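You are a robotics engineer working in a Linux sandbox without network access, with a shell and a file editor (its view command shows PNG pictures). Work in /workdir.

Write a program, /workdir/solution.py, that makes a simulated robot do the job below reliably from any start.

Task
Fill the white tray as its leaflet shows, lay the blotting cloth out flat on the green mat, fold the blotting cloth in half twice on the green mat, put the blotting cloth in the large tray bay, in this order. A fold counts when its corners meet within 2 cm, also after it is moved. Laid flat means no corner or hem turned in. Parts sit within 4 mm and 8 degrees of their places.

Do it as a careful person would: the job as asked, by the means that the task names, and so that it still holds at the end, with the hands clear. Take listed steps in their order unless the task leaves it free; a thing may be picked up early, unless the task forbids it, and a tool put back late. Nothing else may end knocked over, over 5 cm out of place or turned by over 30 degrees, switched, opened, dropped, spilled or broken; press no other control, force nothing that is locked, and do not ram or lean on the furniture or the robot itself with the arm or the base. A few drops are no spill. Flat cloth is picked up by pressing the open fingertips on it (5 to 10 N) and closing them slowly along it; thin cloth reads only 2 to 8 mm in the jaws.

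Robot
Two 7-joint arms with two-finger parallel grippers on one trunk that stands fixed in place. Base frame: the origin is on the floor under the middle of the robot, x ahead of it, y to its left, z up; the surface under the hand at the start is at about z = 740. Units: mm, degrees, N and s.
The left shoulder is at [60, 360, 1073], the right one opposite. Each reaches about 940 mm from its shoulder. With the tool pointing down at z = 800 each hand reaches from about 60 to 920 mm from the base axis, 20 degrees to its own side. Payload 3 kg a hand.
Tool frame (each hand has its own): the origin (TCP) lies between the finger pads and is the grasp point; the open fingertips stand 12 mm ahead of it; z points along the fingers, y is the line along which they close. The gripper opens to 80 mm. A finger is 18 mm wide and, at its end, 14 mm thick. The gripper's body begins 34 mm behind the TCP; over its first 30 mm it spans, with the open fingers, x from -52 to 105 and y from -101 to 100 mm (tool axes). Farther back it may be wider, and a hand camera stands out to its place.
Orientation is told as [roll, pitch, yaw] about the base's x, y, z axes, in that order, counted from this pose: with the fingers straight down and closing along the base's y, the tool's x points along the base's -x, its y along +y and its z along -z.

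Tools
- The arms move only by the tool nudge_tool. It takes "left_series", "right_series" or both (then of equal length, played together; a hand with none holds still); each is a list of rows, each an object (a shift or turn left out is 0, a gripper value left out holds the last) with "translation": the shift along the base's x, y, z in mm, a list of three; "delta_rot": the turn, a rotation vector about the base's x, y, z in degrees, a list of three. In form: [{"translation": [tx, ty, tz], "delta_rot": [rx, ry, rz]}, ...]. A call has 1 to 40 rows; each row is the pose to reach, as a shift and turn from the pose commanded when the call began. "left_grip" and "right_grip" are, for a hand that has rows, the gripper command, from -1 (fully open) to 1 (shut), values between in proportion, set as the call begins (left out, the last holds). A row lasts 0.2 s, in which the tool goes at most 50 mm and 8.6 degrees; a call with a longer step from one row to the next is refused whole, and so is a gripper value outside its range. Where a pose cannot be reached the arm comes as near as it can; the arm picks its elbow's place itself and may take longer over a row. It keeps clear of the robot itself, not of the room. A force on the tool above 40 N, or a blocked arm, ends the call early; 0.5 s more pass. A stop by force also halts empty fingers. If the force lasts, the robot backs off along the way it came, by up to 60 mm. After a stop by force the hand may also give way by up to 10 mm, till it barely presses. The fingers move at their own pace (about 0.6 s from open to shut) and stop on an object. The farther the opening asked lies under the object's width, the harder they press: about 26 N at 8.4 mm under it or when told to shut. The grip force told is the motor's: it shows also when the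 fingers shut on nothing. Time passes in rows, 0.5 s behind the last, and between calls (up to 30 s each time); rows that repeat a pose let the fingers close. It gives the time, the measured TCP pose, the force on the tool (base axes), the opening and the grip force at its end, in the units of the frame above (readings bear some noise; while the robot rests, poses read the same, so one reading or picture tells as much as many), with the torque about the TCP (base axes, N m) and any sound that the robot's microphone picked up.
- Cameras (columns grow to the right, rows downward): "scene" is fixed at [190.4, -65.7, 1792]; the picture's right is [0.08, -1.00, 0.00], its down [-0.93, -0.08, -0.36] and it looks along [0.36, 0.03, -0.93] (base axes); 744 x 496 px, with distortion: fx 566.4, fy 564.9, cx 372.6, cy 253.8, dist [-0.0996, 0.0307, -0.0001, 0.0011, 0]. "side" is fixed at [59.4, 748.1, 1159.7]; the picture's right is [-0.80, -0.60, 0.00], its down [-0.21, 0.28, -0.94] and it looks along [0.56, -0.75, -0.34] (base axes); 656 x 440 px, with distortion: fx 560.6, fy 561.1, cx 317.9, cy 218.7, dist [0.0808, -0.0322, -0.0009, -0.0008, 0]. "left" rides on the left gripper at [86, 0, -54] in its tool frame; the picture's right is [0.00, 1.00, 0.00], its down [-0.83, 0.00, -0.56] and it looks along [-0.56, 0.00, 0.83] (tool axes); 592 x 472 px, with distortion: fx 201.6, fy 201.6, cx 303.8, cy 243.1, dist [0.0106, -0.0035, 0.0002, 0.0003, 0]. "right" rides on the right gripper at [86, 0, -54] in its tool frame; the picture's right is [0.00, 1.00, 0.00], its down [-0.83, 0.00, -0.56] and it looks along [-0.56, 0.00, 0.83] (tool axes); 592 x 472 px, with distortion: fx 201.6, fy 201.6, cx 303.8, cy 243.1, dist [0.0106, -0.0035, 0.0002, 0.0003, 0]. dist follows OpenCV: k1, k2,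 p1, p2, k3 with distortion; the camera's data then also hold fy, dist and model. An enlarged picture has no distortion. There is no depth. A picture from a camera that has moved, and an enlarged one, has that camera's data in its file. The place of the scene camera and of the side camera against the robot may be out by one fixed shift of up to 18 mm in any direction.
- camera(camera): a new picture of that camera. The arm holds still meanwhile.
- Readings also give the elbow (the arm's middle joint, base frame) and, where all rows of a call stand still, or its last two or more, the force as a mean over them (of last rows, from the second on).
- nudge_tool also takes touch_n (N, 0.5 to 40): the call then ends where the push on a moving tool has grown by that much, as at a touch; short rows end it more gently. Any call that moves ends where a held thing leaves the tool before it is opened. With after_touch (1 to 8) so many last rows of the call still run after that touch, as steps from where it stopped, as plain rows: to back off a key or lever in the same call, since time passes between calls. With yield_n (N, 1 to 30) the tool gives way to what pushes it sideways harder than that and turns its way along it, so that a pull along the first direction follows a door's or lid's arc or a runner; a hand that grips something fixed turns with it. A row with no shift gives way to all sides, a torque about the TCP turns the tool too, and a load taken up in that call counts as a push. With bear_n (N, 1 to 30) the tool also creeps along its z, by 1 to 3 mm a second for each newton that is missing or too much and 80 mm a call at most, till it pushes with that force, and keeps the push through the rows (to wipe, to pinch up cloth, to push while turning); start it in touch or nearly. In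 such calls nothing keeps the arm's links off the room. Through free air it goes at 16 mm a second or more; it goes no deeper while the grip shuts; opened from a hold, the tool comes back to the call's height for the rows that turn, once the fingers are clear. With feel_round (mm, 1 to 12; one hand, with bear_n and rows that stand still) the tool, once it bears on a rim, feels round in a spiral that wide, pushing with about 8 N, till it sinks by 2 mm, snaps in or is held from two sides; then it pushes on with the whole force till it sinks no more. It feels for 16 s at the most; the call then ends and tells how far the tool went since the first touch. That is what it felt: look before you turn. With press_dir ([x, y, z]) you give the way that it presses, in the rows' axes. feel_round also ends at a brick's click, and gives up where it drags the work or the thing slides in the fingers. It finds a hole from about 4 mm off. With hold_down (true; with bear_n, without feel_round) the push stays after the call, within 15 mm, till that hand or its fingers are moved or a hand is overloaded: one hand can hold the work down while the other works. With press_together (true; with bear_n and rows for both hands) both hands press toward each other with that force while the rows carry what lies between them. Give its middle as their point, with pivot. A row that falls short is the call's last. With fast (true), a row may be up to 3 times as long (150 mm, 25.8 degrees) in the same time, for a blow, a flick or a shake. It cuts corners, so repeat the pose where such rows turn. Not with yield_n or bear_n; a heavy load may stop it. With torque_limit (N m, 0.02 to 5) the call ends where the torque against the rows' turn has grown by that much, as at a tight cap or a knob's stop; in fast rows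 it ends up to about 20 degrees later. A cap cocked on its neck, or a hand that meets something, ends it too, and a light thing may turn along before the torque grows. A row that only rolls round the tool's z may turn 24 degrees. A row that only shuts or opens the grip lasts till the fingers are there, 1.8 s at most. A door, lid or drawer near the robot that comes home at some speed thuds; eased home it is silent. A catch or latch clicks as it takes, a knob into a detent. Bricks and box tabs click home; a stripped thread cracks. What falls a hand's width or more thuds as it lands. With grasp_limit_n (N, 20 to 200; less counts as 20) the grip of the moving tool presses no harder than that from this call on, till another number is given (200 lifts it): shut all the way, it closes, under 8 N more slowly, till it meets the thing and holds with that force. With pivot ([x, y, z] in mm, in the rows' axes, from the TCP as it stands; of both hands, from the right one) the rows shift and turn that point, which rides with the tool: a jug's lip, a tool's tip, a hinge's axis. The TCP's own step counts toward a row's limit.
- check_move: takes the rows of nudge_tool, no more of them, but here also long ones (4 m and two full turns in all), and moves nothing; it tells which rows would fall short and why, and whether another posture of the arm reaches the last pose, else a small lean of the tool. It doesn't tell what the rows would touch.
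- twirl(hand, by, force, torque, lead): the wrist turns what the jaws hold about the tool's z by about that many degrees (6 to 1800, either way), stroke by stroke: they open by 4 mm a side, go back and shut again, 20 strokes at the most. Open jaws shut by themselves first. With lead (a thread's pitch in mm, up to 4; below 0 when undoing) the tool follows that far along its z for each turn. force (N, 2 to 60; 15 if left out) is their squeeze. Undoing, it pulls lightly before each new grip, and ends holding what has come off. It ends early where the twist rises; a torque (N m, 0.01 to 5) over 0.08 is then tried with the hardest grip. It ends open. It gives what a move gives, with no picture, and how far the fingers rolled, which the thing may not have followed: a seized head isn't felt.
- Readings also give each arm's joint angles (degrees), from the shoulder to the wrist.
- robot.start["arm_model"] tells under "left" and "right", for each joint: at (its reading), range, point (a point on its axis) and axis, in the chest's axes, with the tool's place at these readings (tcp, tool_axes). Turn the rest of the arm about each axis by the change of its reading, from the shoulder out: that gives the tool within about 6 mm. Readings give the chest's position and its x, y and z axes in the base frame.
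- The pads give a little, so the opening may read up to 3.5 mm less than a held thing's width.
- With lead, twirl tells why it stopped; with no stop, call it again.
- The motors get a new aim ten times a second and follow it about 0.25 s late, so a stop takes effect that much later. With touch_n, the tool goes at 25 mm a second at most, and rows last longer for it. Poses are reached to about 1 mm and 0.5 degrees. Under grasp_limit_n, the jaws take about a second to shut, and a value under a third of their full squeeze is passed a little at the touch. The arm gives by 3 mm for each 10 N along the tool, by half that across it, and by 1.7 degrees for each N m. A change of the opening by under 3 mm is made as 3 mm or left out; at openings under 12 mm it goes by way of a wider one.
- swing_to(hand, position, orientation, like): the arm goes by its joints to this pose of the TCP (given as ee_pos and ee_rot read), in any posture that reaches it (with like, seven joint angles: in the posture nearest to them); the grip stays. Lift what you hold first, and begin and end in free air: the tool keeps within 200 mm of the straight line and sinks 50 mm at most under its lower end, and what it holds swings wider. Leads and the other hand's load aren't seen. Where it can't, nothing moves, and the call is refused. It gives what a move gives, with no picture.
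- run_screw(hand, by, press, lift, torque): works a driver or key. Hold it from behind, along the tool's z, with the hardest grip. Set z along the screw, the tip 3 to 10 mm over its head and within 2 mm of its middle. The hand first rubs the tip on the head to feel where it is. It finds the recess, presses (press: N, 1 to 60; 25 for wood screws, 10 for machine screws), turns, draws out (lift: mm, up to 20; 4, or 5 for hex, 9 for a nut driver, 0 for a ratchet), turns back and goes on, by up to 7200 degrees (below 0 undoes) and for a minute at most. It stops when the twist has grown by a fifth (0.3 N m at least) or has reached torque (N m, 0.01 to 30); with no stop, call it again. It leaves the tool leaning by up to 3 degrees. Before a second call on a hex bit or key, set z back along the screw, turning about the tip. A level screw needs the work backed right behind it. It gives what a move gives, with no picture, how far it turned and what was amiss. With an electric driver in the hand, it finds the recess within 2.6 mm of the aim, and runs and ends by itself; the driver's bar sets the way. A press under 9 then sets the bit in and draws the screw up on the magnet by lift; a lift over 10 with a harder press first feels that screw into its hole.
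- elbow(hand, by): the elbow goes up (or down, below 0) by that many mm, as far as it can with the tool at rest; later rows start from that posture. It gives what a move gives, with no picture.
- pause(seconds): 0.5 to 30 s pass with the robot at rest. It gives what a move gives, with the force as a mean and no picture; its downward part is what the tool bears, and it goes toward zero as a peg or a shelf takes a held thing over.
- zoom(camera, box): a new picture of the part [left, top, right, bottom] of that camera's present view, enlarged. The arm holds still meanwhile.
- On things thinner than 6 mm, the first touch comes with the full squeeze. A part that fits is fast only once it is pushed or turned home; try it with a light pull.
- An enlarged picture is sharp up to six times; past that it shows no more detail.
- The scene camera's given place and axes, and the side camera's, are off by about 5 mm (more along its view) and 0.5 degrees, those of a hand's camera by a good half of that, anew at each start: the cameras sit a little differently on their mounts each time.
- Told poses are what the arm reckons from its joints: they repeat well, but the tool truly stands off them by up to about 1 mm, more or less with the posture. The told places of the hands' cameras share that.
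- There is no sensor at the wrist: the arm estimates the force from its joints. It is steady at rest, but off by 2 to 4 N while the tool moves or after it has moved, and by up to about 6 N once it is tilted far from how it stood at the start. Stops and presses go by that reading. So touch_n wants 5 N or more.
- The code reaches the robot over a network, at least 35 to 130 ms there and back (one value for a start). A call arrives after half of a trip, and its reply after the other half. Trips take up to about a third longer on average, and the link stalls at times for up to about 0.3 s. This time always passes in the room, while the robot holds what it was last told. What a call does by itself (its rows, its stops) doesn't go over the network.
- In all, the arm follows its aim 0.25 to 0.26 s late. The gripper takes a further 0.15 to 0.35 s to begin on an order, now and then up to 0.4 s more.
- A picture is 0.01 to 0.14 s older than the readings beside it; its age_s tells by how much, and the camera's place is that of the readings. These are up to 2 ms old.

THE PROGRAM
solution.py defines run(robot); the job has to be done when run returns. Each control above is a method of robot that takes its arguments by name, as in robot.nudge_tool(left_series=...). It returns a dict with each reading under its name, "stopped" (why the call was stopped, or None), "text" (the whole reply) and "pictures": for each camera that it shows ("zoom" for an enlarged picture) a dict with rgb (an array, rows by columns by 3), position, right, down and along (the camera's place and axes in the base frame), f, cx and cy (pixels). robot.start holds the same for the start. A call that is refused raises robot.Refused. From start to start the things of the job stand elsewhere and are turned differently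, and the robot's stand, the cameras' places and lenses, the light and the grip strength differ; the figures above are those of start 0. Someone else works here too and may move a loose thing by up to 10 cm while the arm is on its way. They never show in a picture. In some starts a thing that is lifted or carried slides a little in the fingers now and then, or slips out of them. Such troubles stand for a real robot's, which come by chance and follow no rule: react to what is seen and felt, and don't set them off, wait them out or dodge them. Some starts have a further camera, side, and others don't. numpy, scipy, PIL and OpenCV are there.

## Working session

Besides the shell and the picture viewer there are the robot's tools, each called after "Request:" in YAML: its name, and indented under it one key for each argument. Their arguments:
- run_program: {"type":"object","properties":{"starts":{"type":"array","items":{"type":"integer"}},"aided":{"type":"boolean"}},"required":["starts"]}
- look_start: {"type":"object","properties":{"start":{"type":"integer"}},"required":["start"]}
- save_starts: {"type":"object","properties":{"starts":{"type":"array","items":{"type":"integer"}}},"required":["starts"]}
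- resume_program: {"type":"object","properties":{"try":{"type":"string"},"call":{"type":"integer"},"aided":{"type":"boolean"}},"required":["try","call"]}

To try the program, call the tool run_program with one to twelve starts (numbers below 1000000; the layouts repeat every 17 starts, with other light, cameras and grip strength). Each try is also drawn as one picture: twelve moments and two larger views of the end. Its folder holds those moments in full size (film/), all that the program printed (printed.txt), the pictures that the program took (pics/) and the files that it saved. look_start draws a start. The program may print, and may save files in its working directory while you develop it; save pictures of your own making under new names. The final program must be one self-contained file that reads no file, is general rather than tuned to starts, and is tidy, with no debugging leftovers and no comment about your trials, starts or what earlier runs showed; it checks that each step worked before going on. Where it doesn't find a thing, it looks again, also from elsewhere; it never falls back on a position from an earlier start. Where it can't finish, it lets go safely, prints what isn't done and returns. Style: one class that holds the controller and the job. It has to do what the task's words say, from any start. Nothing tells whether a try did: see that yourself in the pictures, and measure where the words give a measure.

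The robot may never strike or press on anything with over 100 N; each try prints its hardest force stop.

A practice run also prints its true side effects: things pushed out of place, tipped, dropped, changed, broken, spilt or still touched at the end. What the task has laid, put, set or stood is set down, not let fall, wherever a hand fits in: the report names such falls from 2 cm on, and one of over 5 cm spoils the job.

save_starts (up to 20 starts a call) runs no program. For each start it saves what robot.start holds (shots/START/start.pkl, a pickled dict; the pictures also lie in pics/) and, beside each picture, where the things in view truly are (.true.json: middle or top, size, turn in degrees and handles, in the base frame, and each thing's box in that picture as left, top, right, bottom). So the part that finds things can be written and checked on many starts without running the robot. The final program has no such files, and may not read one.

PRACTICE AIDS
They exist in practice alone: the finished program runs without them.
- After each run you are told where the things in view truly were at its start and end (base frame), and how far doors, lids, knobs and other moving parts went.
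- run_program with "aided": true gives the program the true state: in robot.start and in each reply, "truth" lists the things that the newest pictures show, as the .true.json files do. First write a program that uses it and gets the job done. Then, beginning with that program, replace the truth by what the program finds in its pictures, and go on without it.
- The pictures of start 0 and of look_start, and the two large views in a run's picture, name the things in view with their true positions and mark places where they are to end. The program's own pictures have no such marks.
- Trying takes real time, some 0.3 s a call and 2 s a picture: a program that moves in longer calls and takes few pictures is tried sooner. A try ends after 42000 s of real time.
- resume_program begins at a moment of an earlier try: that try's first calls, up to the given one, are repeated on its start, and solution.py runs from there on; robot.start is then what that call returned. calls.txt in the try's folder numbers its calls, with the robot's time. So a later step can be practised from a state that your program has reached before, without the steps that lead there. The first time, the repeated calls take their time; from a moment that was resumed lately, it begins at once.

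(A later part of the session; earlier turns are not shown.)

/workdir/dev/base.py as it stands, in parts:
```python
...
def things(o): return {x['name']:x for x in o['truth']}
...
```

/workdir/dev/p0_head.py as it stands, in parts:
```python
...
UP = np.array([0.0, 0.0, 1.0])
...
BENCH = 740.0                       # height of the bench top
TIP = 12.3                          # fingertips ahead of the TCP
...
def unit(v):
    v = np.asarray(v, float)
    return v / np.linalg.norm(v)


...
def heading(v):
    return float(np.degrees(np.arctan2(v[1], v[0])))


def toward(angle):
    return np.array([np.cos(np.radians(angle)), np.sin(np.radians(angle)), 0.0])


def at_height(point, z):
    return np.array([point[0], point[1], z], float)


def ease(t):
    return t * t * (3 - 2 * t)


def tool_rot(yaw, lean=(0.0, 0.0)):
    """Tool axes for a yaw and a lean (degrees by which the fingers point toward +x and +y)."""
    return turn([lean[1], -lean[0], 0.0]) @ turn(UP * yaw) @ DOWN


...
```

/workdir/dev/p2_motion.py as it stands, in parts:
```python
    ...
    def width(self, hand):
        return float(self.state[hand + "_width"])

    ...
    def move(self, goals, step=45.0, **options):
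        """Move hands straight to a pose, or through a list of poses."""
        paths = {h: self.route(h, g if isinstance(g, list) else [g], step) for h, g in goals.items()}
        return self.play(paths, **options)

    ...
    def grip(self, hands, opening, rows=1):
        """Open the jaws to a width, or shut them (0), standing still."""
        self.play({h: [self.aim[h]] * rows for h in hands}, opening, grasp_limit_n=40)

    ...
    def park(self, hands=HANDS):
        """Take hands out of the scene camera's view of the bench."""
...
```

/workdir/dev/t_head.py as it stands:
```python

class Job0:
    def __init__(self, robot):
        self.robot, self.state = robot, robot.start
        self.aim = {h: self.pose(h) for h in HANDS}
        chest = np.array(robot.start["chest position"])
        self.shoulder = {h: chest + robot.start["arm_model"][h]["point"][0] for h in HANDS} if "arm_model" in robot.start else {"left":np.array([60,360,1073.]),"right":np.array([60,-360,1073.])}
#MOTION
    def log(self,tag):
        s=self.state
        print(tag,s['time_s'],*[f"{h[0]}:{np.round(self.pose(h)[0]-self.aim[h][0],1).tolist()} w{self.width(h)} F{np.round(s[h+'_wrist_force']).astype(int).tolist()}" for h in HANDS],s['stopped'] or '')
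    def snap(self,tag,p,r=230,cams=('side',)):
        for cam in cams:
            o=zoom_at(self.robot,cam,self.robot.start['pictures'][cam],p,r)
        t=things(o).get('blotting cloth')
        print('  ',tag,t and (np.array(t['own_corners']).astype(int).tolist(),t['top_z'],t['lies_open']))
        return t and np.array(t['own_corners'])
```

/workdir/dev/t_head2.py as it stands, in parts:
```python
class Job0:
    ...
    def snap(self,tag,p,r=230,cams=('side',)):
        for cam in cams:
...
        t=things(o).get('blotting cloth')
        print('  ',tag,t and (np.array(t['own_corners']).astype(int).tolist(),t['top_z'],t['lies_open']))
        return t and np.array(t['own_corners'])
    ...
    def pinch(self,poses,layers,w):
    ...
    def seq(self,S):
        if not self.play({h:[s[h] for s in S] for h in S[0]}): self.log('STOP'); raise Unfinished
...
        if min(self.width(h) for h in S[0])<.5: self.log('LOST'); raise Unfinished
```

```bash
cd /workdir; cat dev/p0_head.py dev/p1_shapes.py dev/p2_motion.py; cat dev/b0.sh
```

```text
"""Fill the build-up tray, lay the blotting cloth flat, fold it twice and put it in the tray."""
import cv2
import numpy as np
from scipy.ndimage import map_coordinates
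from scipy.optimize import least_squares
from scipy.spatial.transform import Rotation

# Units: mm, degrees, N. A pose is a pair (position, rotation matrix) in the base frame.
HANDS = ("left", "right")
UP = np.array([0.0, 0.0, 1.0])
DOWN = np.diag([-1.0, 1.0, -1.0])   # tool axes with the fingers straight down
BENCH = 740.0                       # height of the bench top
TIP = 12.3                          # fingertips ahead of the TCP

# Arm: wrist centre behind and beside the TCP, its reach, and the middle of the hand's roll range.
WRIST_BACK, WRIST_SIDE, WRIST_REACH = 207.0, 88.0, 712.0
ROLL_MIDDLE = {"left": -45.0, "right": 45.0}
ROLL_SPAN = 150.0
PARK = {"left": (290.0, 600.0, 1060.0), "right": (290.0, -660.0, 1060.0)}

# Cloth: side, jaw opening for a pinch, and where the pinch lies from the held edge and the corner.
CLOTH = 270.0
PINCH_OPEN, PINCH_IN, PINCH_ALONG = 26.0, 19.0, 15.0


class Unfinished(Exception):
    """A step could not be done."""


def unit(v):
    v = np.asarray(v, float)
    return v / np.linalg.norm(v)


def norm(v):
    return float(np.linalg.norm(v))


def turn(vector):
    """Rotation matrix of a rotation vector in degrees."""
    return Rotation.from_rotvec(np.radians(vector)).as_matrix()


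def turn_vector(rot):
    return np.degrees(Rotation.from_matrix(rot).as_rotvec())


def wrap(angle, period=360.0):
    return (angle + period / 2) % period - period / 2


def heading(v):
    return float(np.degrees(np.arctan2(v[1], v[0])))


def toward(angle):
    return np.array([np.cos(np.radians(angle)), np.sin(np.radians(angle)), 0.0])


def at_height(point, z):
    return np.array([point[0], point[1], z], float)


def ease(t):
    return t * t * (3 - 2 * t)


def tool_rot(yaw, lean=(0.0, 0.0)):
    """Tool axes for a yaw and a lean (degrees by which the fingers point toward +x and +y)."""
    return turn([lean[1], -lean[0], 0.0]) @ turn(UP * yaw) @ DOWN


def yaw_and_lean(rot):
    """Inverse of tool_rot."""
    z = rot[:, 2]
    side = max(np.hypot(z[0], z[1]), 1e-9)
    lean = z[:2] / side * np.degrees(np.arctan2(side, -z[2]))
    return heading(-(turn([lean[1], -lean[0], 0.0]).T @ rot)[:, 0]), lean

def placed(x, y, yaw, z=BENCH):
    """The pose of a thing that stands level."""
    return np.array([x, y, z], float), turn(UP * yaw)


def carry(pose, points):
    """Points of a thing's own frame, in the base frame."""
    return np.asarray(points, float) @ pose[1].T + pose[0]


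def local(pose, points):
    return (np.asarray(points, float) - pose[0]) @ pose[1]


def chain(a, b):
    """Pose b, given in the frame of pose a, in the base frame."""
    return carry(a, b[0]), a[1] @ b[1]


def inverse(pose):
    return -pose[0] @ pose[1], pose[1].T


def line(a, b, step=4.0):
    """Points along a line, each followed by the line's direction."""
    a, b = np.array(a, float), np.array(b, float)
    count = max(2, int(round(norm(b - a) / step)) + 1)
    return np.c_[np.linspace(a, b, count), np.tile(unit(b - a), (count, 1))]


def rectangle(length, width, z, centre=(0.0, 0.0), step=4.0, trim=0.0):
    """A level rectangle, run round anticlockwise."""
    corners = np.array([[-1, -1, 0], [1, -1, 0], [1, 1, 0], [-1, 1, 0]]) * [length / 2, width / 2, 0]
    corners = corners + [*centre, z]
    sides = zip(corners, np.roll(corners, -1, axis=0))
    return np.vstack([line(a + trim * unit(b - a), b - trim * unit(b - a), step) for a, b in sides])


def circle(radius, z, centre=(0.0, 0.0), count=40):
    angle = np.arange(count) * 2 * np.pi / count
    c, s = np.cos(angle), np.sin(angle)
    return np.c_[centre[0] + radius * c, centre[1] + radius * s, 0 * c + z, -s, c, 0 * c]


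def hull_points(*outlines):
    return np.vstack(outlines)[:, :3]


# The things in their own frames (origin in the middle of the underside).
TRAY_SIZE, TRAY_FLOOR, TRAY_WALL = (204.0, 310.0), 4.0, 13.7
POCKET, RING, BAY = (-40.0, -84.0), (58.0, -84.0), (0.0, 54.0)
MAT_SIZE = (390.0, 400.0)
LEAFLET_SLOPE = 0.565
SOLIDS = {
    "tray": hull_points(
        rectangle(204, 310, TRAY_WALL), rectangle(196, 302, TRAY_WALL),
        rectangle(196, 4, TRAY_WALL, (0, -45)), rectangle(98, 68, 8.5, POCKET), circle(30, 10.5, RING),
        *(rectangle(8, 25, z, (u, -134.5)) for u in (-60, 35) for z in (15, 25))),
    "plate": hull_points(*(rectangle(85, 55, z) for z in (5, 15)), rectangle(55, 28, 15)),
    "cup": hull_points(*(circle(22.5 + z / 20, z) for z in (10, 20, 30, 40, 50)), circle(12, 50)),
    "rest": hull_points(rectangle(115, 32, 7),
                        *(rectangle(10, 30, z, (u, 0)) for u in (-47, 47) for z in (15, 25))),
    "brush": hull_points(*(line((-85, y, z), (85, y, z)) for y, z in ((-4, 0), (4, 0), (0, 4), (0, -4)))),
    "leaflet": hull_points(*(line((z * LEAFLET_SLOPE, -210, z), (z * LEAFLET_SLOPE, 210, z), 8)
                             for z in range(0, 265, 8))),
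}


def gripper_boxes(opening):
    """The gripper as boxes (low corner, high corner) in its tool frame, for y >= 0; fingers first."""
    half = opening / 2
    return np.array([
        [[-9, half, -24], [9, half + 14.5, TIP]],
        [[-11, half, -36], [11, half + 26, -24]],
        [[-15, 0, -43], [15, 98, -35]],
        [[-20, 0, -113], [20, 103, -43]],
        [[-56, 0, -86], [-20, 20, -46]],
        [[20, 0, -90], [110, 14, -50]],
        [[-50, 0, -260], [50, 50, -113]]], float)


def clearance(pose, opening, points):
    """Least distance between the gripper and the points; negative where they reach into it."""
    near = local(pose, points)
    near = near[(np.abs(near[:, :2]) < 150).all(axis=1)]
    if not len(near):
        return 40.0
    near[:, 1] = np.abs(near[:, 1])
    boxes = gripper_boxes(opening)
    gaps = np.maximum(boxes[:, None, 0] - near, near - boxes[:, None, 1])
    inside = gaps.max(axis=2)
    return min(40.0, float(np.where(inside < 0, inside, np.linalg.norm(gaps.clip(0), axis=2)).min()))


def lowest(pose, opening):
    """Heights of the fingers' lowest point and of the body's."""
    boxes, up = gripper_boxes(opening), pose[1][2] * [1, 1, 1]
    up[1] = -abs(up[1])
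    heights = pose[0][2] + np.minimum(boxes[:, 0] * up, boxes[:, 1] * up).sum(axis=1)
    return heights[0], heights[1:].min()



    # ---------------------------------------------------------------- moving the arms

    def pose(self, hand):
        """The measured pose of a hand."""
        rot = Rotation.from_euler("xyz", self.state[hand + "_ee_rot"], degrees=True).as_matrix()
        return np.array(self.state[hand + "_ee_pos"], float), rot @ DOWN

    def width(self, hand):
        return float(self.state[hand + "_width"])

    def roll(self, hand, point, yaw):
        """How far a yaw lies from the middle of the wrist's range at that point."""
        return wrap(yaw - heading(point - self.shoulder[hand]) - ROLL_MIDDLE[hand])

    def spare_reach(self, hand, pose):
        """How much farther the arm could stretch at that pose."""
        z = pose[1][:, 2]
        arm = pose[0] - WRIST_BACK * z - self.shoulder[hand]
        along = arm @ z
        return WRIST_REACH - np.hypot(along, norm(arm - along * z) - WRIST_SIDE)

    def reaches(self, hand, pose):
        return (self.spare_reach(hand, pose) > 0
                and abs(self.roll(hand, pose[0], yaw_and_lean(pose[1])[0])) < ROLL_SPAN)

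    def leaned(self, hand, point, yaw, lean=(0.0, 0.0), spare=4.0):
        """The pose at that point, leaning outward by no more than the arm's reach demands."""
        out = unit((point - self.shoulder[hand])[:2])
        for extra in np.arange(0.0, 45.0, 0.5):
            pose = point, tool_rot(yaw, np.asarray(lean) + extra * out)
            if self.spare_reach(hand, pose) > spare:
                break
        return pose

    def between(self, hand, a, b, shares):
        """Poses from a to b, the wrist rolling the way that its range allows."""
        (yaw_a, lean_a), (yaw_b, lean_b) = yaw_and_lean(a[1]), yaw_and_lean(b[1])
        swing = heading(b[0] - self.shoulder[hand]) - heading(a[0] - self.shoulder[hand])
        by = self.roll(hand, b[0], yaw_b) - self.roll(hand, a[0], yaw_a) + swing
        if abs(wrap(by)) < 15:
            by = wrap(by)
        return [(a[0] + s * (b[0] - a[0]), tool_rot(yaw_a + s * by, lean_a + s * (lean_b - lean_a)))
                for s in shares]

    def row_count(self, hand, a, b, step):
        probe = [a] + self.between(hand, a, b, np.arange(1, 9) / 8)
        angle = sum(norm(turn_vector(q[1] @ p[1].T)) for p, q in zip(probe, probe[1:]))
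        return int(max(1, np.ceil(norm(b[0] - a[0]) / step), np.ceil(angle / 7.8)))

    def route(self, hand, goals, step):
        """Rows that lead from the commanded pose through the goals."""
        path = [self.aim[hand]]
        for goal in goals:
            count = self.row_count(hand, path[-1], goal, step)
            path += self.between(hand, path[-1], goal, np.arange(1, count + 1) / count)
        return path[1:]

    def rows(self, hand, path):
        point, rot = self.aim[hand]
        return [{"translation": (p - point).tolist(), "delta_rot": turn_vector(r @ rot.T).tolist()}
                for p, r in path]

    def play(self, paths, opening=None, **options):
        """Run the hands through their paths together. Returns False if the call was stopped."""
        count = max(len(path) for path in paths.values())
        paths = {h: [self.aim[h]] + path + path[-1:] * (count - len(path)) for h, path in paths.items()}
        fine = {h: [] for h in paths}
        for i in range(count):
            pieces = max(self.row_count(h, p[i], p[i + 1], 49.0) for h, p in paths.items())
            for h, p in paths.items():
                fine[h] += self.between(h, p[i], p[i + 1], np.arange(1, pieces + 1) / pieces)
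        if opening is not None:
            options.update({h + "_grip": float(np.clip(1 - opening / 40, -1, 1)) for h in paths})
        total = len(next(iter(fine.values())))
        size = int(np.ceil(total / np.ceil(total / 40)))
        for first in range(0, total, size):
            part = {h: path[first:first + size] for h, path in fine.items()}
            series = {h + "_series": self.rows(h, path) for h, path in part.items()}
            self.state = self.robot.nudge_tool(**series, **options)
            stopped = self.state["stopped"] is not None
            for h, path in part.items():
                lost = norm(self.pose(h)[0] - path[-1][0]) > 8
                self.aim[h] = self.pose(h) if stopped or lost else path[-1]
            if stopped:
                return False
        return True

    def move(self, goals, step=45.0, **options):
        """Move hands straight to a pose, or through a list of poses."""
        paths = {h: self.route(h, g if isinstance(g, list) else [g], step) for h, g in goals.items()}
        return self.play(paths, **options)

    def shift(self, hands, by, step=45.0, **options):
        return self.move({h: (self.aim[h][0] + by, self.aim[h][1]) for h in hands}, step, **options)

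    def grip(self, hands, opening, rows=1):
        """Open the jaws to a width, or shut them (0), standing still."""
        self.play({h: [self.aim[h]] * rows for h in hands}, opening, grasp_limit_n=40)

    def travel(self, goals, height=BENCH + 170, **options):
        """Go up, across and down to the goals."""
        routes = {}
        for hand, goal in goals.items():
            point, rot = self.aim[hand]
            routes[hand] = [goal]
            if goal[0][2] < height:
                routes[hand].insert(0, (self.above(goal[0], height), goal[1]))
            if point[2] < height:
                routes[hand].insert(0, (self.above(point, height), rot))
        return self.move(routes, 48.0, **options)

    @staticmethod
    def above(point, height):
        return at_height(point, height)

    def park(self, hands=HANDS):
        """Take hands out of the scene camera's view of the bench."""
        goals = {}
        for hand in hands:
            point = np.array(PARK[hand])
            if norm(self.aim[hand][0] - point) > 20:
                yaw = heading(point - self.shoulder[hand]) + ROLL_MIDDLE[hand]
                now = self.roll(hand, self.aim[hand][0], yaw_and_lean(self.aim[hand][1])[0])
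                goals[hand] = point, tool_rot(yaw + np.clip(now, -70, 70))
        if goals:
            self.travel(goals)
#!/bin/bash
python3 - "$1" <<'P'
import sys
b=open('dev/base.py').read(); b=b[b.index('def project'):]
t=open(sys.argv[1]).read().replace('#HEAD2',open('dev/t_head2.py').read()).replace('#HEAD',open('dev/t_head.py').read()).replace('#MOTION',open('dev/p2_motion.py').read())
open('solution.py','w').write(open('dev/p0_head.py').read()+open('dev/p1_shapes.py').read()+b+t)
P
python3 -m py_compile solution.py
```

```bash
cd /workdir; cat dev/t_head2.py dev/t_cloth3.py; echo ------; cat dev/t_fold.py; echo ------; cat dev/t_fold2.py; cat dev/base.py dev/edge.py dev/meas1.py
```

```text
class Job0:
    def __init__(self, robot):
        self.robot, self.state = robot, robot.start
        self.aim = {h: self.pose(h) for h in HANDS}
        chest = np.array(robot.start["chest position"])
        self.shoulder = {h: chest + robot.start["arm_model"][h]["point"][0] for h in HANDS} if "arm_model" in robot.start else {"left":np.array([60,360,1073.]),"right":np.array([60,-360,1073.])}
        self.cams={}
#MOTION
    def log(self,tag):
        s=self.state
        print(tag,s['time_s'],*[f"{h[0]}:{np.round(self.pose(h)[0]-self.aim[h][0],1).tolist()} w{self.width(h)} F{np.round(s[h+'_wrist_force']).astype(int).tolist()}" for h in HANDS],s['stopped'] or '')
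    def snap(self,tag,p,r=230,cams=('side',)):
        for cam in cams:
            o=zoom_at(self.robot,cam,self.cams.setdefault(cam,None) or self.cam(cam),p,r)
        t=things(o).get('blotting cloth')
        print('  ',tag,t and (np.array(t['own_corners']).astype(int).tolist(),t['top_z'],t['lies_open']))
        return t and np.array(t['own_corners'])
    def cam(self,c):
        self.cams[c]=self.robot.camera(camera=c)['pictures'][c]; return self.cams[c]
    def why(self):
        return [l[:300] for l in self.state['text'].split('\n') if 'short' in l or 'stopped' in l]
    def pinch(self,poses,layers,w):
        z=BENCH+TIP+layers*1.0; Z={}
        for h,(p,r) in poses.items():
            Z[h]=BENCH+layers-(lowest((p*0,r),w)[0])
            self.travel({h:(at_height(p,Z[h]+10),r)},opening=w)
            if norm(self.pose(h)[0]-at_height(p,Z[h]+10))>3: print('SHORT',h,self.pose(h)[0],p,self.why()); raise Unfinished
        self.move({h:(at_height(p,Z[h]-2.3),r) for h,(p,r) in poses.items()},step=4)
        self.move({h:(at_height(p,self.pose(h)[0][2]-3),r) for h,(p,r) in poses.items()},step=4)
        self.grip(list(poses),0); self.grip(list(poses),0,2); print('shut',[self.width(h) for h in poses])
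        if min(self.width(h) for h in poses)<.5: self.snap('miss',p,80,('scene',)); raise Unfinished
    def seq(self,S):
        if not self.play({h:[s[h] for s in S] for h in S[0]}): self.log('STOP'); raise Unfinished
        if max(norm(self.pose(h)[0]-S[-1][h][0]) for h in S[0])>6: print('SHORT',self.why()); raise Unfinished
        if min(self.width(h) for h in S[0])<.5: self.log('LOST'); raise Unfinished
#HEAD
    def why(self):
        return [l[:300] for l in self.state['text'].split('\n') if 'short' in l or 'stopped' in l]
    def free_mat(self,tray):
        return carry(tray,SOLIDS['tray'])[:,1].min()-(self.mat[1]-200)
    def make_room(self,C):
        tray=self.tray; edge=line(C[1],C[2])[:,:3]; best=None
        def gap(t,P): return np.linalg.norm((np.abs(local(t,P)[:,:2])-[102,155]).clip(0),axis=1).min()
        for dy in range(-40,41,5):
            for da in range(-20,21,5):
                t=(tray[0]+[0,dy,0],turn(UP*da)@tray[1])
                cost=max(0,305-self.free_mat(t))+2*max(0,22-gap(t,edge))+2*max(0,35-gap(t,C[1:3]))+.1*abs(dy)+.3*abs(da)+3*bool(dy or da)
                if best is None or cost<best[0]: best=cost,t,dy,da
        print('room',best[2:],round(self.free_mat(best[1])))
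        if not any(best[2:]): return
        G=[]
        for p,yaw in (((0,153,0),0),((100,40,0),90),((-100,40,0),90)):
            for h in HANDS:
                for f in (0,180):
                    g=(np.array(p)+UP*(6.5+TIP),tool_rot(yaw+f)); a,b=chain(tray,g),chain(best[1],g)
                    if self.reaches(h,a) and self.reaches(h,b): G.append((-norm(b[0]-a[0])+.1*abs(self.roll(h,a[0],yaw_and_lean(a[1])[0])),h,a,b))
        _,h,a,b=min(G,key=lambda g:g[0])
        self.travel({h:(a[0]+UP*20,a[1])},opening=24); self.move({h:a},8); self.grip([h],0); self.move({h:b},6); self.log('slid')
        self.grip([h],24); self.shift([h],UP*40); self.park()
        t=things(zoom_at(self.robot,'scene',self.robot.start['pictures']['scene'],a[0],300))['build-up tray']
        self.tray=placed(*t['centre'][:2],t['yaw']); print('tray err',np.round(self.tray[0]-best[1][0]),np.round(turn_vector(self.tray[1]@best[1][1].T)[2]))
    def pinch(self,poses,layers,w):
        z=BENCH+TIP+layers*1.0; Z={}
        for h,(p,r) in poses.items():
            Z[h]=BENCH+layers-(lowest((p*0,r),w)[0])
            self.travel({h:(at_height(p,Z[h]+10),r)},opening=w)
            if norm(self.pose(h)[0]-at_height(p,Z[h]+10))>3: print('SHORT',h,self.pose(h)[0],p,self.why()); raise Unfinished
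        self.move({h:(at_height(p,Z[h]-2.3),r) for h,(p,r) in poses.items()},step=4)
        self.move({h:(at_height(p,self.pose(h)[0][2]-3),r) for h,(p,r) in poses.items()},step=4)
        self.grip(list(poses),0); self.grip(list(poses),0,2); print('shut',[self.width(h) for h in poses])
        if min(self.width(h) for h in poses)<.5: self.snap('miss',p,80,('scene',)); raise Unfinished
    def release(self,outs,mode,e,layers=1,w=38):
        A=dict(self.aim); zc=BENCH+TIP+layers
        if mode=='flat':
            self.move({h:(at_height(A[h][0],zc-1),A[h][1]) for h in outs},4); self.grip(list(outs),w,3)
            self.move({h:[(at_height(A[h][0]+o*w/2,zc-1),A[h][1]),(at_height(A[h][0]+o*w/2,zc+40),A[h][1])] for h,o in outs.items()},8)
        else:
            z=zc+mode
            self.move({h:(at_height(A[h][0],z),A[h][1]) for h in outs},4); self.grip(list(outs),14,3)
            for k in (.5,1,1.7):
                self.move({h:(at_height(A[h][0]+o*e*k,z),A[h][1]) for h,o in outs.items()},7); self.robot.zoom(camera='right',box=[214,260,394,395])
            self.shift(list(outs),UP*40,15)
    def seq(self,S):
        if not self.play({h:[s[h] for s in S] for h in S[0]}): self.log('STOP'); raise Unfinished
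        if max(norm(self.pose(h)[0]-S[-1][h][0]) for h in S[0])>6: print('SHORT',self.why()); raise Unfinished
        if min(self.width(h) for h in S[0])<.5: self.log('LOST'); raise Unfinished
    def run(self):
        T=things(self.robot.start); self.park()
        T.update(things(self.robot.camera(camera='scene'))); C=np.array(T['blotting cloth']['own_corners'],float)
        self.mat=m=np.array(T['green mat']['top']); tr=T['build-up tray']; self.tray=placed(*tr['centre'][:2],tr['yaw'])
        key=min(VARIANTS,key=lambda k:norm(np.array(k)-C[2][:2])+abs(k[2]-tr['yaw']) if False else norm(np.array(k[:2])-C[2][:2])+abs(wrap(k[2]-tr['yaw'])))
        phi,e,w,mode,zr=VARIANTS[key]; print('variant',VARIANTS[key])
        self.make_room(C)
        c,s=np.cos(np.radians(phi)),np.sin(np.radians(phi)); a=e-w/2
        inn,along=(a,12) if phi==0 else (a*c,a*s); held=e if phi==0 else e*c; al=12 if phi==0 else e*s
        def yaw(h,ang): return ang+phi if h=='right' else ang-180-phi
        def corner_pose(h,P,ang):
            t=toward(ang)*(1 if h=='right' else -1); p=at_height(P+inn*toward(ang-90)+along*t,BENCH+TIP); y=yaw(h,ang)
            for lean in sorted(np.arange(-20,21,2.),key=abs):
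                g=(p,tool_rot(y,lean*toward(y)[:2]))
                if self.spare_reach(h,g)>4: return g
        ang=heading(C[1]-C[2])%360; t=toward(ang)
        self.pinch({'left':corner_pose('left',C[1],ang)},1,w)
        back=next(b for b in range(0,200,10) if corner_pose('right',C[2]+t*b,ang))
        if True:
            A=self.aim['left']
            self.seq([{'left':(A[0]+t*back*k+UP*(5+8*k),tool_rot(yaw('left',ang),np.array([20,-10])*k))} for k in ease(np.arange(1,9)/8)])
            C=self.snap('drawn %d'%back,C[2],200,('scene',)); ang=heading(C[1]-C[2])%360
        g=corner_pose('right',C[2],ang); print('clear',round(clearance(g,w,carry(self.tray,SOLIDS['tray']))),'lean',np.round(yaw_and_lean(g[1])[1]))
        self.pinch({'right':g},1,w)
        pass
        SP=CLOTH-2*al-4
        def pair(mid,ang,span=SP,lean=0,extra=None):
            d=toward(ang); l=lean*toward(ang-90)[:2]
            return {h:self.leaned(h,mid+k*d*span/2,yaw(h,ang),l+(extra[h] if extra else 0)) for h,k in(('right',-1),('left',1))}
        L,R=self.aim['left'][0],self.aim['right'][0]; mid=(L+R)/2; s0=norm((L-R)[:2]); ln={h:yaw_and_lean(self.aim[h][1])[1] for h in HANDS}
        H=1085; top=at_height(mid+30*toward(ang-90)*0,H)
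        self.seq([pair(mid+k*(top-mid)+UP*4*(1-k),ang,s0+(SP-s0)*min(1,3*k),0,{h:ln[h]*(1-k) for h in HANDS}) for k in ease(np.arange(1,15)/14)])
        self.snap('lifted',top-UP*120,260,('scene',))
        ymin=carry(self.tray,SOLIDS['tray'])[:,1].min(); yl=min(max(ymin-25,m[1]-200+CLOTH+5),m[1]+185); xn=m[0]-195+20
        hang=CLOTH-held; drag=25
        goal=np.array([xn+CLOTH+drag,yl-CLOTH/2,H]); S=[]
        for k in ease(np.arange(1,25)/24): S.append(pair(top+(goal-top)*[k**2,k,k],ang+(90-ang)*min(1,1.6*k),SP,35*k))
        z0=BENCH+TIP+hang+8; z1=BENCH+TIP+zr; x1=xn+held-2
        for k in (0,.3,.7,1): S.append(pair(goal+(z0-H)*k*UP,90,SP,35))
        self.seq(S); S=[]
        for k in np.arange(1,21)/20: S.append(pair(np.array([goal[0]+k*(x1+10-goal[0]),goal[1],z0+k*(z1+8-z0)]),90,SP,35*(1-k)))
        for k in (.4,.8,1): S.append(pair(np.array([x1+10*(1-k),goal[1],z1+8*(1-k)]),90))
        self.seq(S); ctr=np.array([xn+130,goal[1],760])
        self.release({'right':toward(180+phi),'left':toward(180-phi)},'flat',held,1,w); self.park()
        C=self.snap('flat',ctr,190,('scene',)); print('wanted',xn,round(yl))
        # first fold
        ang=heading(C[1]-C[2]); n=toward(ang-90)
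        self.pinch({'right':corner_pose('right',C[2],ang),'left':corner_pose('left',C[1],ang)},1,w)
        mid=at_height((self.aim['left'][0]+self.aim['right'][0])/2,z1); s0=norm(self.aim['left'][0]-self.aim['right'][0])
        back=next(b for b in range(0,200,5) if b>=100 or self.spare_reach('left',(at_height(C[0]-n*(held+b)-toward(ang)*al,z1),tool_rot(0)))>8)
        if back:
            self.seq([pair(mid+UP*(4+back*.3*k)-n*back*k,ang,s0) for k in ease(np.arange(1,7)/6)]); C=self.snap('drawn %d'%back,ctr,200,('scene',))
        ang2=heading(C[0]-C[3]); n=toward(ang2-90)
        end=at_height((C[0]+C[3])/2-n*(held-zr),z1+1); a=(self.aim['left'][0]+self.aim['right'][0])/2+UP*4
        self.seq([pair(a+k*(end-a)+UP*75*np.sin(np.pi*k)**.8,ang+(ang2-ang)*k,s0) for k in ease(np.arange(1,21)/20).clip(0,1-1e-9)])
        self.snap('held',ctr,190,('scene',))
        self.robot.zoom(camera='right',box=[214,260,394,395])
        self.release({h:n for h in HANDS},mode,held,2); self.park()
        C=self.snap('fold1',ctr,190,('scene',)); print('gaps',np.round(C[1]-C[0]),np.round(C[2]-C[3]))
        # second fold, right edge to left edge
        R=(C[2]+C[3])/2; L=(C[0]+C[1])/2; t=unit(at_height(L-R,0)); n=np.cross(t,UP); y=heading(t)-90
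        e2,w2=e+4,w+2
        self.pinch({'right':(R-n*55+t*(e2-w2/2),tool_rot(y))},2,w2)
        a=self.aim['right'][0]+UP*5; end=at_height(L-n*55-t*(e2-zr),z1+4)
        self.seq([{'right':(a+k*(end-a)+UP*75*np.sin(np.pi*k)**.8,tool_rot(y))} for k in ease(np.arange(1,21)/20).clip(0,1-1e-9)])
        self.snap('held',ctr,190,('scene',))
        self.release({'right':t},mode,e2,4); self.park()
        C=self.snap('fold2',ctr,190,('scene',))
        # packet
        e3,w3=e2+4,w2+2
        self.pinch({'right':(C.mean(0)-n*55-t*(e3-w3/2),tool_rot(y))},4,w3)
        self.shift(['right'],UP*170-t*60,15); self.snap('up',self.aim['right'][0]-UP*80,150,('scene',)); self.robot.camera(camera='right')
        a=self.aim['right'][0]-t*60; self.move({'right':[(at_height(a,BENCH+TIP+115),tool_rot(y)),(at_height(a+t*115,z1+4),tool_rot(y))]},12)
        self.release({'right':t},'flat',e3,4,w3); self.park()
        C=self.snap('moved',ctr,190,('scene',))
VARIANTS={(706,215,-88):(0,43,38,1.5,4),(655,198,85):(0,43,38,3,4),(704,251,-89):(0,40,36,0.5,4),(688,95,-156):(0,46,42,5,4),
 (635,204,-91):(0,40,40,2,4),(655,98,89):(0,43,38,-0.5,4)}
def run(robot):
    try: Job0(robot).run()
    except Unfinished: pass
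------
#HEAD2
    def lay(self,hands,d,hang,layers,to=0):
        A=dict(self.aim); z=BENCH+TIP
        def P(s,zz): return {h:(at_height(A[h][0]+d*s,z+zz),A[h][1]) for h in hands}
        self.seq([P(0,6+k*(hang+12)) for k in ease(np.arange(1,11)/10)])
        self.snap('up',A[hands[0]][0],200,('side',))
        S=[P(-20*k+to*k,hang+18) for k in (.3,.7,1)]
        S+=[P(to-20+k*(hang+20),hang+18-k*(hang+8-layers)) for k in np.arange(1,15)/14]+[P(to+hang+6,6+layers),P(to+hang+10,4+layers)]
        self.seq(S); self.robot.zoom(camera='right',box=[214,260,394,395])
        self.grip(hands,24,3); self.robot.zoom(camera='right',box=[214,260,394,395])
        self.move({h:[(self.aim[h][0]+d*18+UP*8,A[h][1]),(self.aim[h][0]+d*30+UP*45,A[h][1])] for h in hands},12); self.park()
    def run(self):
        C=np.array(things(self.robot.start)['blotting cloth']['own_corners'],float); ctr=C.mean(0); w=38
        L,R=(C[0]+C[1])/2,(C[2]+C[3])/2; t=unit(L-R); ang=heading(t); n=toward(ang-90)
        self.pinch({'right':(R+t*14,tool_rot(ang)),'left':(L-t*14,tool_rot(ang-180))},1,w)
        self.lay(list(HANDS),-n,135-w/2,2,-40)
        C=self.snap('fold1',ctr,170,('scene',)); print('gaps',np.round(C[1]-C[0]),np.round(C[2]-C[3]))
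        L,R=(C[0]+C[1])/2,(C[2]+C[3])/2; t=unit(at_height(L-R,0)); ang=heading(t); n=toward(ang-90); w=40
        self.pinch({'right':((L+R)/2-n*62,tool_rot(ang-90))},2,w)
        self.lay(['right'],-t,135-w/2,4,0)
        C=self.snap('fold2',ctr,170,('scene',))
        w=44; M=C.mean(0)
        self.pinch({'right':(M-n*62-t*(130-w/2-2),tool_rot(ang-90))},4,w)
        self.lay(['right'],-t,135-w,4,-60)
        C=self.snap('moved',ctr,170,('scene',))
def run(robot):
    try: Job0(robot).run()
    except Unfinished: pass
------
#HEAD2
    def lay(self,hands,d,hang,layers,to=0):
        A=dict(self.aim); z=BENCH+TIP
        def P(s,zz): return {h:(at_height(A[h][0]+d*s,z+zz),A[h][1]) for h in hands}
        self.seq([P(0,6+k*(hang+32)) for k in ease(np.arange(1,13)/12)])
        self.snap('up',A[hands[0]][0]+UP*70,130,('side',))
        S=[P(-20*k+to*k,hang+38-k*10) for k in (.3,.7,1)]
        S+=[P(to-20+k*(hang+20),hang+28-k*(hang+18-layers)) for k in np.arange(1,15)/14]+[P(to+hang+10,6+layers),P(to+hang+20,4+layers)]
        self.seq(S)
        self.grip(hands,24,3)
        self.move({h:[(self.aim[h][0]+d*18+UP*8,A[h][1]),(self.aim[h][0]+d*30+UP*45,A[h][1])] for h in hands},12); self.park()
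    def run(self):
        C=np.array(things(self.robot.start)['blotting cloth']['own_corners'],float); h='right'; ctr=C.mean(0)-[60,0,0]
        L,R=(C[0]+C[1])/2,(C[2]+C[3])/2; t=unit(at_height(L-R,0)); ang=heading(t); n=toward(ang-90); w=50; box=[154,230,454,455]
        self.pinch({'right':((L+R)/2-n*(132-9),tool_rot(ang+90))},2,w); self.robot.zoom(camera=h,box=box)
        self.shift([h],UP*50+n*10,10); self.robot.zoom(camera=h,box=box); self.snap('tent',ctr,110,('side',))
        self.shift([h],-UP*35,10); self.grip([h],44,3); self.robot.zoom(camera=h,box=box)
        self.shift([h],n*35-UP*9,7); self.robot.zoom(camera=h,box=box); self.grip([h],0); self.grip([h],0,2); self.log('shut'); self.robot.zoom(camera=h,box=box)
        self.lay(['right'],-t,135-22,4,20)
        C=self.snap('fold2',ctr-t*60,150,('scene',))
def run(robot):
    try: Job0(robot).run()
    except Unfinished: pass
import numpy as np, cv2, pickle, json, time
from scipy.spatial.transform import Rotation as Rot
R0=np.diag([-1.,1,-1])
def rot_of(rpy): return Rot.from_euler('xyz',rpy,degrees=True).as_matrix()@R0
def rpy_of(R): return Rot.from_matrix(R@R0.T).as_euler('xyz',degrees=True)
class B:
    def __init__(s,robot):
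        s.r=robot; s.last=robot.start; s.n=0
        s.cmd={h:(np.array(s.last[h+'_ee_pos']),rot_of(s.last[h+'_ee_rot'])) for h in('left','right')}
    def rows(s,h,p,R,n):
        p0,Rc=s.cmd[h]; d=np.array(p)-p0; w=Rot.from_matrix(R@Rc.T).as_rotvec(degrees=True)
        return [dict(translation=list(map(float,d*k/n)),delta_rot=list(map(float,w*k/n))) for k in range(1,n+1)]
    def go(s,step=40,**kw):
        T={h:kw.pop(h) for h in('left','right') if h in kw}
        n=1
        for h,(p,rpy) in T.items():
            R=rot_of(rpy); p0,Rc=s.cmd[h]
            n=max(n,int(np.ceil(np.linalg.norm(np.array(p)-p0)/step)),int(np.ceil(np.degrees(Rot.from_matrix(R@Rc.T).magnitude())/8)))
        a={h+'_series':s.rows(h,p,rot_of(rpy),n) for h,(p,rpy) in T.items()}
        s.last=o=s.r.nudge_tool(**a,**kw)
        for h,(p,rpy) in T.items():
            s.cmd[h]=(np.array(p,float),rot_of(rpy)) if not o['stopped'] else (np.array(o[h+'_ee_pos']),rot_of(o[h+'_ee_rot']))
        return o
    def save(s,name,o): pickle.dump(o,open(name+'.pkl','wb'))
def project(c,P):
    P=np.atleast_2d(P)-c['position']; x=P@c['right']; y=P@c['down']; z=P@c['along']; x=x/z;y=y/z
    if c.get('dist') is not None:
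        k1,k2,p1,p2,k3=c['dist']; r=x*x+y*y; g=1+k1*r+k2*r*r+k3*r**3
        x,y=x*g+2*p1*x*y+p2*(r+2*x*x),y*g+p1*(r+2*y*y)+2*p2*x*y
    return np.stack([c['f']*x+c['cx'],c.get('fy',c['f'])*y+c['cy']],1)
def gv(w): return float(np.clip(1-w/40.,-1,1))
def things(o): return {x['name']:x for x in o['truth']}
def st(o,h): return f"t={o['time_s']} {h} p={o[h+'_ee_pos']} r={o[h+'_ee_rot']} F={o[h+'_wrist_force']} w={o[h+'_width']} ff={o[h+'_finger_force']} stop={o['stopped']}"
def zoom_at(robot,cam,c,P,r):
    P=np.array(P,float); u=project(c,P)[0]; d=r*c['f']/((P-c['position'])@c['along'])
    H,W=c['rgb'].shape[:2]; a=W/H
    d=min(d,H/2-1); u=np.clip(u,[d*a,d],[W-d*a,H-d])
    return robot.zoom(camera=cam,box=[int(u[0]-d*a),int(u[1]-d),int(u[0]+d*a),int(u[1]+d)])
def cl(o):
    t=things(o).get('blotting cloth')
    return None if t is None else {k:t[k] for k in t if k in('own_corners','top_z','lies_open')}
import numpy as np, cv2
from scipy.spatial.transform import Rotation as Rot
from scipy.optimize import least_squares
from scipy.ndimage import map_coordinates
from base import project
def moved(c,x):
    c=dict(c); R=Rot.from_rotvec(np.radians(x[3:6])).as_matrix()
    c['position']=c['position']+x[:3]
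    for k in('right','down','along'): c[k]=R@c[k]
    return c
def seg(a,b,step=6):
    a,b=np.array(a,float),np.array(b,float); n=max(2,int(np.linalg.norm(b-a)/step)); t=(np.arange(n)+.5)/n
    return a+t[:,None]*(b-a),np.tile((b-a)/np.linalg.norm(b-a),(n,1))
def measure(c,img,P,T,r):
    u=project(c,P); t=project(c,P+T*.5)-u; t/=np.linalg.norm(t,axis=1)[:,None]; n=np.stack([t[:,1],-t[:,0]],1)
    s=np.arange(-r-1,r+1.01,.5); q=u[:,None]+s[None,:,None]*n[:,None]
    pr=sum(map_coordinates(img,[q[...,1]+k*t[:,1:],q[...,0]+k*t[:,:1]],order=1,mode='nearest') for k in(-1.5,0,1.5))/3
    g=pr[:,3:-1]-pr[:,1:-3]; i=np.clip(g.argmax(1),1,g.shape[1]-2); k=np.arange(len(P))
    a,b,d=g[k,i-1],g[k,i],g[k,i+1]; off=s[2:-2][i]+.5*np.clip(.5*(a-d)/np.minimum(a-2*b+d,-1e-6),-1,1)
    H,W=img.shape; ok=(u[:,0]>r)&(u[:,0]<W-r)&(u[:,1]>r)&(u[:,1]<H-r)
    return u+off[:,None]*n,n,b*ok
def ortho(c,f,xs,ys):
    U,V=np.meshgrid(xs,ys); uv=project(c,f(U.ravel(),V.ravel())).reshape(*U.shape,2).astype('f4')
    return cv2.remap(c['rgb'],uv[...,0],uv[...,1],cv2.INTER_CUBIC)
def gray(c): return cv2.GaussianBlur(c['rgb'].astype('f4').mean(2),(0,0),.7)
def line(a,b,n):
    a,b=np.array(a,float),np.array(b,float); t=(np.arange(n)+.5)/n
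    return np.c_[a+t[:,None]*(b-a),np.tile((b-a)/np.linalg.norm(b-a),(n,1))]
def box(w,h,z,cx=0,cy=0,sign=1,n=24,trim=6):
    x,y=w/2,h/2; S=[((-x+trim,-y),(x-trim,-y)),((x,-y+trim),(x,y-trim)),((x-trim,y),(-x+trim,y)),((-x,y-trim),(-x,-y+trim))]
    E=np.vstack([line((a[0]+cx,a[1]+cy,z),(b[0]+cx,b[1]+cy,z),n) for a,b in S]); E[:,3:]*=sign; return E
def circ(r,z,cx=0,cy=0,sign=1,n=40):
    a=np.arange(n)*2*np.pi/n; return np.c_[cx+r*np.cos(a),cy+r*np.sin(a),0*a+z,-sign*np.sin(a),sign*np.cos(a),0*a]
def put(x,E):
    R=Rot.from_euler('z',x[2],degrees=True).as_matrix(); return E[:,:3]@R.T+[x[0],x[1],740],E[:,3:]@R.T
import pickle,glob,cv2,numpy as np,sys
sys.path.insert(0,'dev')
from base import *; from edge import *
D=pickle.load(open('runs/007_start6/close.pkl','rb'))
S0=dict(h=16,w=4,vd=-45,hd=16,wd=4,pu=-39,pv=-85,pw=98,ph=68,pz=10,piw=88,pih=58,ru=59,rv=-85,ro=30,ri=24,rz=11)
K=list(S0)
def tray(p):
    s=dict(zip(K,p)); globals().update(s)
    return np.vstack([box(204,310,h),box(204-2*w,310-2*w,h,sign=-1),line((-92,vd-wd/2,hd),(92,vd-wd/2,hd),24),line((92,vd+wd/2,hd),(-92,vd+wd/2,hd),24),
      box(pw,ph,pz,pu,pv,n=12,trim=10),box(piw,pih,pz,pu,pv,-1,n=12),circ(ro,rz,ru,rv),circ(ri,rz,ru,rv,-1)])
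def cam(n,x):
    c=D[n]['pic']
    if n[0]=='z': return moved(c,x[:6])
    R=rot_of(D[n]['state']['left_ee_rot']); return moved(c,np.r_[R@x[9:12],R@x[12:15]])
def model(n,x):
    if n=='z_mat': return put([605,-205,0],box(390,400,0,sign=-1,n=50))
    return put(x[6:9],tray(x[15:]))
x0=np.zeros(15+len(K)); x0[6:9]=590,57,-89; x0[15:]=list(S0.values()); x=x0.copy()
sig=np.r_[[15]*3,[.5]*3,1,1,1,[3]*3,[.3]*3,[2]*len(K)]
names=['z_mat','z_tray','z_small','h0','h1','h2']
for it,r in enumerate([22,10,3,3,3,3,3,2,2,2]):
    M={}
    for n in names:
        if it<2 and n!='z_mat': continue
        c=cam(n,x); P,T=model(n,x); u,nn,g=measure(c,gray(D[n]['pic']),P,T,r*(1 if n in('z_tray','z_mat') else 2.5)); M[n]=(u,nn,g>3)
    def res(x):
        o=[(x-x0)/sig]
        for n,(u,nn,k) in M.items(): o.append((((project(cam(n,x),model(n,x)[0]) -u)*nn).sum(1))[k]/(.7 if it>1 else 3))
        return np.concatenate(o)
    s=least_squares(res,x,loss='cauchy',max_nfev=15); x=s.x
print(np.round(x[:15],2),np.median(abs(s.fun))); print(dict(zip(K,np.round(x[15:],2).tolist())))
pickle.dump(x,open('/tmp/x6.pkl','wb'))
ims=[]
for n in('z_small','h1'):
    im=D[n]['pic']['rgb'][:,:,::-1].copy()
    for u in project(cam(n,x),model(n,x)[0]): cv2.circle(im,tuple((u*16).astype(int)),14,(0,0,255),-1,cv2.LINE_AA,4)
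    ims.append(cv2.resize(im,(int(im.shape[1]*500/im.shape[0]),500)))
cv2.imwrite('/tmp/a.png',np.hstack(ims))
```

View /workdir/start0/pics/000_scene.png

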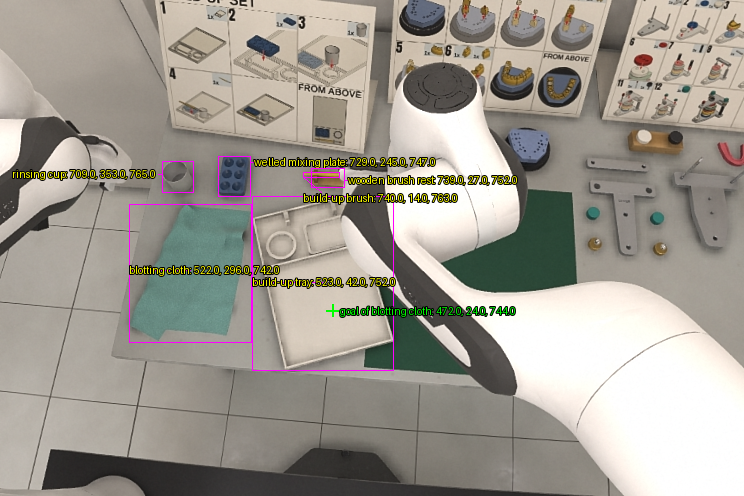

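```bash
cd /workdir; cat dev/mont.py dev/last.sh; cat > dev/t_fold2.py <<'E'
#HEAD2
    def lay(self,hands,d,hang,layers,to=0):
        A=dict(self.aim); z=BENCH+TIP
        def P(s,zz): return {h:(at_height(A[h][0]+d*s,z+zz),A[h][1]) for h in hands}
        self.seq([P(0,10+k*(hang+18)) for k in ease(np.arange(1,13)/12)])
        self.snap('up',A[hands[0]][0]+UP*70,130,('side',))
        S=[P(-20*k+to*k,hang+28-k*10) for k in (.3,.7,1)]
        S+=[P(to-20+k*(hang+20),hang+18-k*(hang+8-layers)) for k in np.arange(1,15)/14]+[P(to+hang+10,6+layers),P(to+hang+20,4+layers)]
        self.seq(S)
        self.grip(hands,24,3)
        self.move({h:[(self.aim[h][0]+d*18+UP*8,A[h][1]),(self.aim[h][0]+d*30+UP*45,A[h][1])] for h in hands},12); self.park()
    def shut(self,h):
        self.grip([h],0); self.grip([h],0,2); print('w',self.width(h)); self.robot.zoom(camera=h,box=[154,230,454,455])
    def run(self):
        C=np.array(things(self.robot.start)['blotting cloth']['own_corners'],float); h='right'; ctr=C.mean(0)-[60,0,0]
        L,R=(C[0]+C[1])/2,(C[2]+C[3])/2; t=unit(at_height(L-R,0)); ang=heading(t); n=toward(ang-90); w=50; box=[154,230,454,455]
        rot=tool_rot(ang+90); p=(L+R)/2-n*(132-9); z=BENCH+TIP
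        self.pinch({h:(p,rot)},2,w); self.robot.zoom(camera=h,box=box)
        self.move({h:(at_height(p,z+12),rot)},5); self.robot.zoom(camera=h,box=box)
        for d in (28,56):
            self.grip([h],24,3); self.move({h:(at_height(p+n*d,z+6),rot)},7); self.robot.zoom(camera=h,box=box); self.shut(h)
            self.move({h:(at_height(p+n*d,z+12),rot)},5)
        self.snap('tent',ctr,110,('side',))
        self.lay([h],-t,135-25,4,20)
        C=self.snap('fold2',ctr-t*60,130,('scene',))
def run(robot):
    try: Job0(robot).run()
    except Unfinished: pass
E
bash dev/b0.sh dev/t_fold2.py
```

```text
import sys,cv2,numpy as np
# mont.py out cols width files...
out,cols,w=sys.argv[1],int(sys.argv[2]),int(sys.argv[3]); fs=sys.argv[4:]
ims=[]
for f in fs:
    im=cv2.imread(f); im=cv2.resize(im,(w,int(im.shape[0]*w/im.shape[1])),interpolation=cv2.INTER_AREA if w<im.shape[1] else cv2.INTER_CUBIC)
    cv2.putText(im,f.split('/')[-1][:-4][:24],(3,14),0,.45,(0,0,255),1); ims.append(im)
h=max(i.shape[0] for i in ims)
ims=[np.pad(i,((0,h-i.shape[0]),(0,0),(0,0))) for i in ims]
while len(ims)%cols: ims.append(ims[0]*0)
cv2.imwrite(out,np.vstack([np.hstack(ims[i:i+cols]) for i in range(0,len(ims),cols)]))
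#!/bin/bash
# last.sh n cols width : montage of the last n zooms of the newest run
d=$(ls -d runs/* | tail -1); python3 dev/mont.py /tmp/a.png $2 $3 $(ls $d/pics/*.png | tail -$1)
```

Request:
resume_program:
  try: "013_start10"
  call: 40
  aided: true

```text
start 10: the program ran to its end; ended at 135 s after 32 calls; force stops 0; side effects: none; picture: runs/018_start10/film.png
truly, at the start (base frame, mm): build-up tray middle [529.0, -44.0, 752.0], turned 89.0 degrees; welled mixing plate middle [750.0, 101.0, 747.0], turned -105.0 degrees; rinsing cup middle [703.0, 217.0, 765.0], turned 73.0 degrees; build-up brush middle [779.0, 215.0, 744.0], turned 101.0 degrees; blotting cloth middle [522.0, 196.0, 742.0], its own corners [[376.0, 233.0, 741.0], [398.0, 106.0, 741.0], [655.0, 98.0, 741.0], [606.0, 127.0, 752.0]], 59% lying open; green mat top [555.0, -355.0, 740.0], turned -90.0 degrees; large tray bay top [475.0, -43.0, 744.0], turned 89.0 degrees; premolar section middle [800.0, -203.0, 762.0], turned -90.0 degrees; premolar die middle [800.0, -244.0, 760.0], turned -90.0 degrees; wooden brush rest middle [745.0, -23.0, 752.0], turned -90.0 degrees; incisor section middle [801.0, -286.0, 763.0], turned -90.0 degrees; molar die middle [800.0, -328.0, 760.0], turned -90.0 degrees
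truly, at the end (base frame, mm): build-up tray middle [529.0, -44.0, 752.0], turned 89.0 degrees; welled mixing plate middle [750.0, 101.0, 747.0], turned -105.0 degrees; rinsing cup middle [703.0, 217.0, 765.0], turned 73.0 degrees; build-up brush middle [779.0, 215.0, 744.0], turned 101.0 degrees; blotting cloth middle [479.0, -413.0, 744.0], its own corners [[561.0, -370.0, 741.0], [553.0, -350.0, 741.0], [525.0, -326.0, 741.0], [536.0, -353.0, 741.0]], 29% lying open; green mat top [555.0, -355.0, 740.0], turned -90.0 degrees; large tray bay top [475.0, -43.0, 744.0], turned 89.0 degrees
shut [3.2]
w 2.2
w 2.2
   tent ([[555, -215, 743], [549, -193, 741], [536, -445, 741], [539, -430, 742]], 772.0, 0.43)
   up ([[546, -280, 776], [538, -292, 754], [520, -341, 741], [531, -323, 751]], 898.0, 0.1)
   fold2 ([[561, -370, 741], [553, -350, 741], [525, -326, 741], [536, -353, 741]], 767.0, 0.29)
```

```bash
cd /workdir; ls runs/018_start10/pics | tail -12; bash dev/last.sh 9 3 420
```

```text
080_zoom.json
080_zoom.png
082_side.json
082_side.png
083_zoom.json
083_zoom.png
086_zoom.json
086_zoom.png
092_scene.json
092_scene.png
093_zoom.json
093_zoom.png
```

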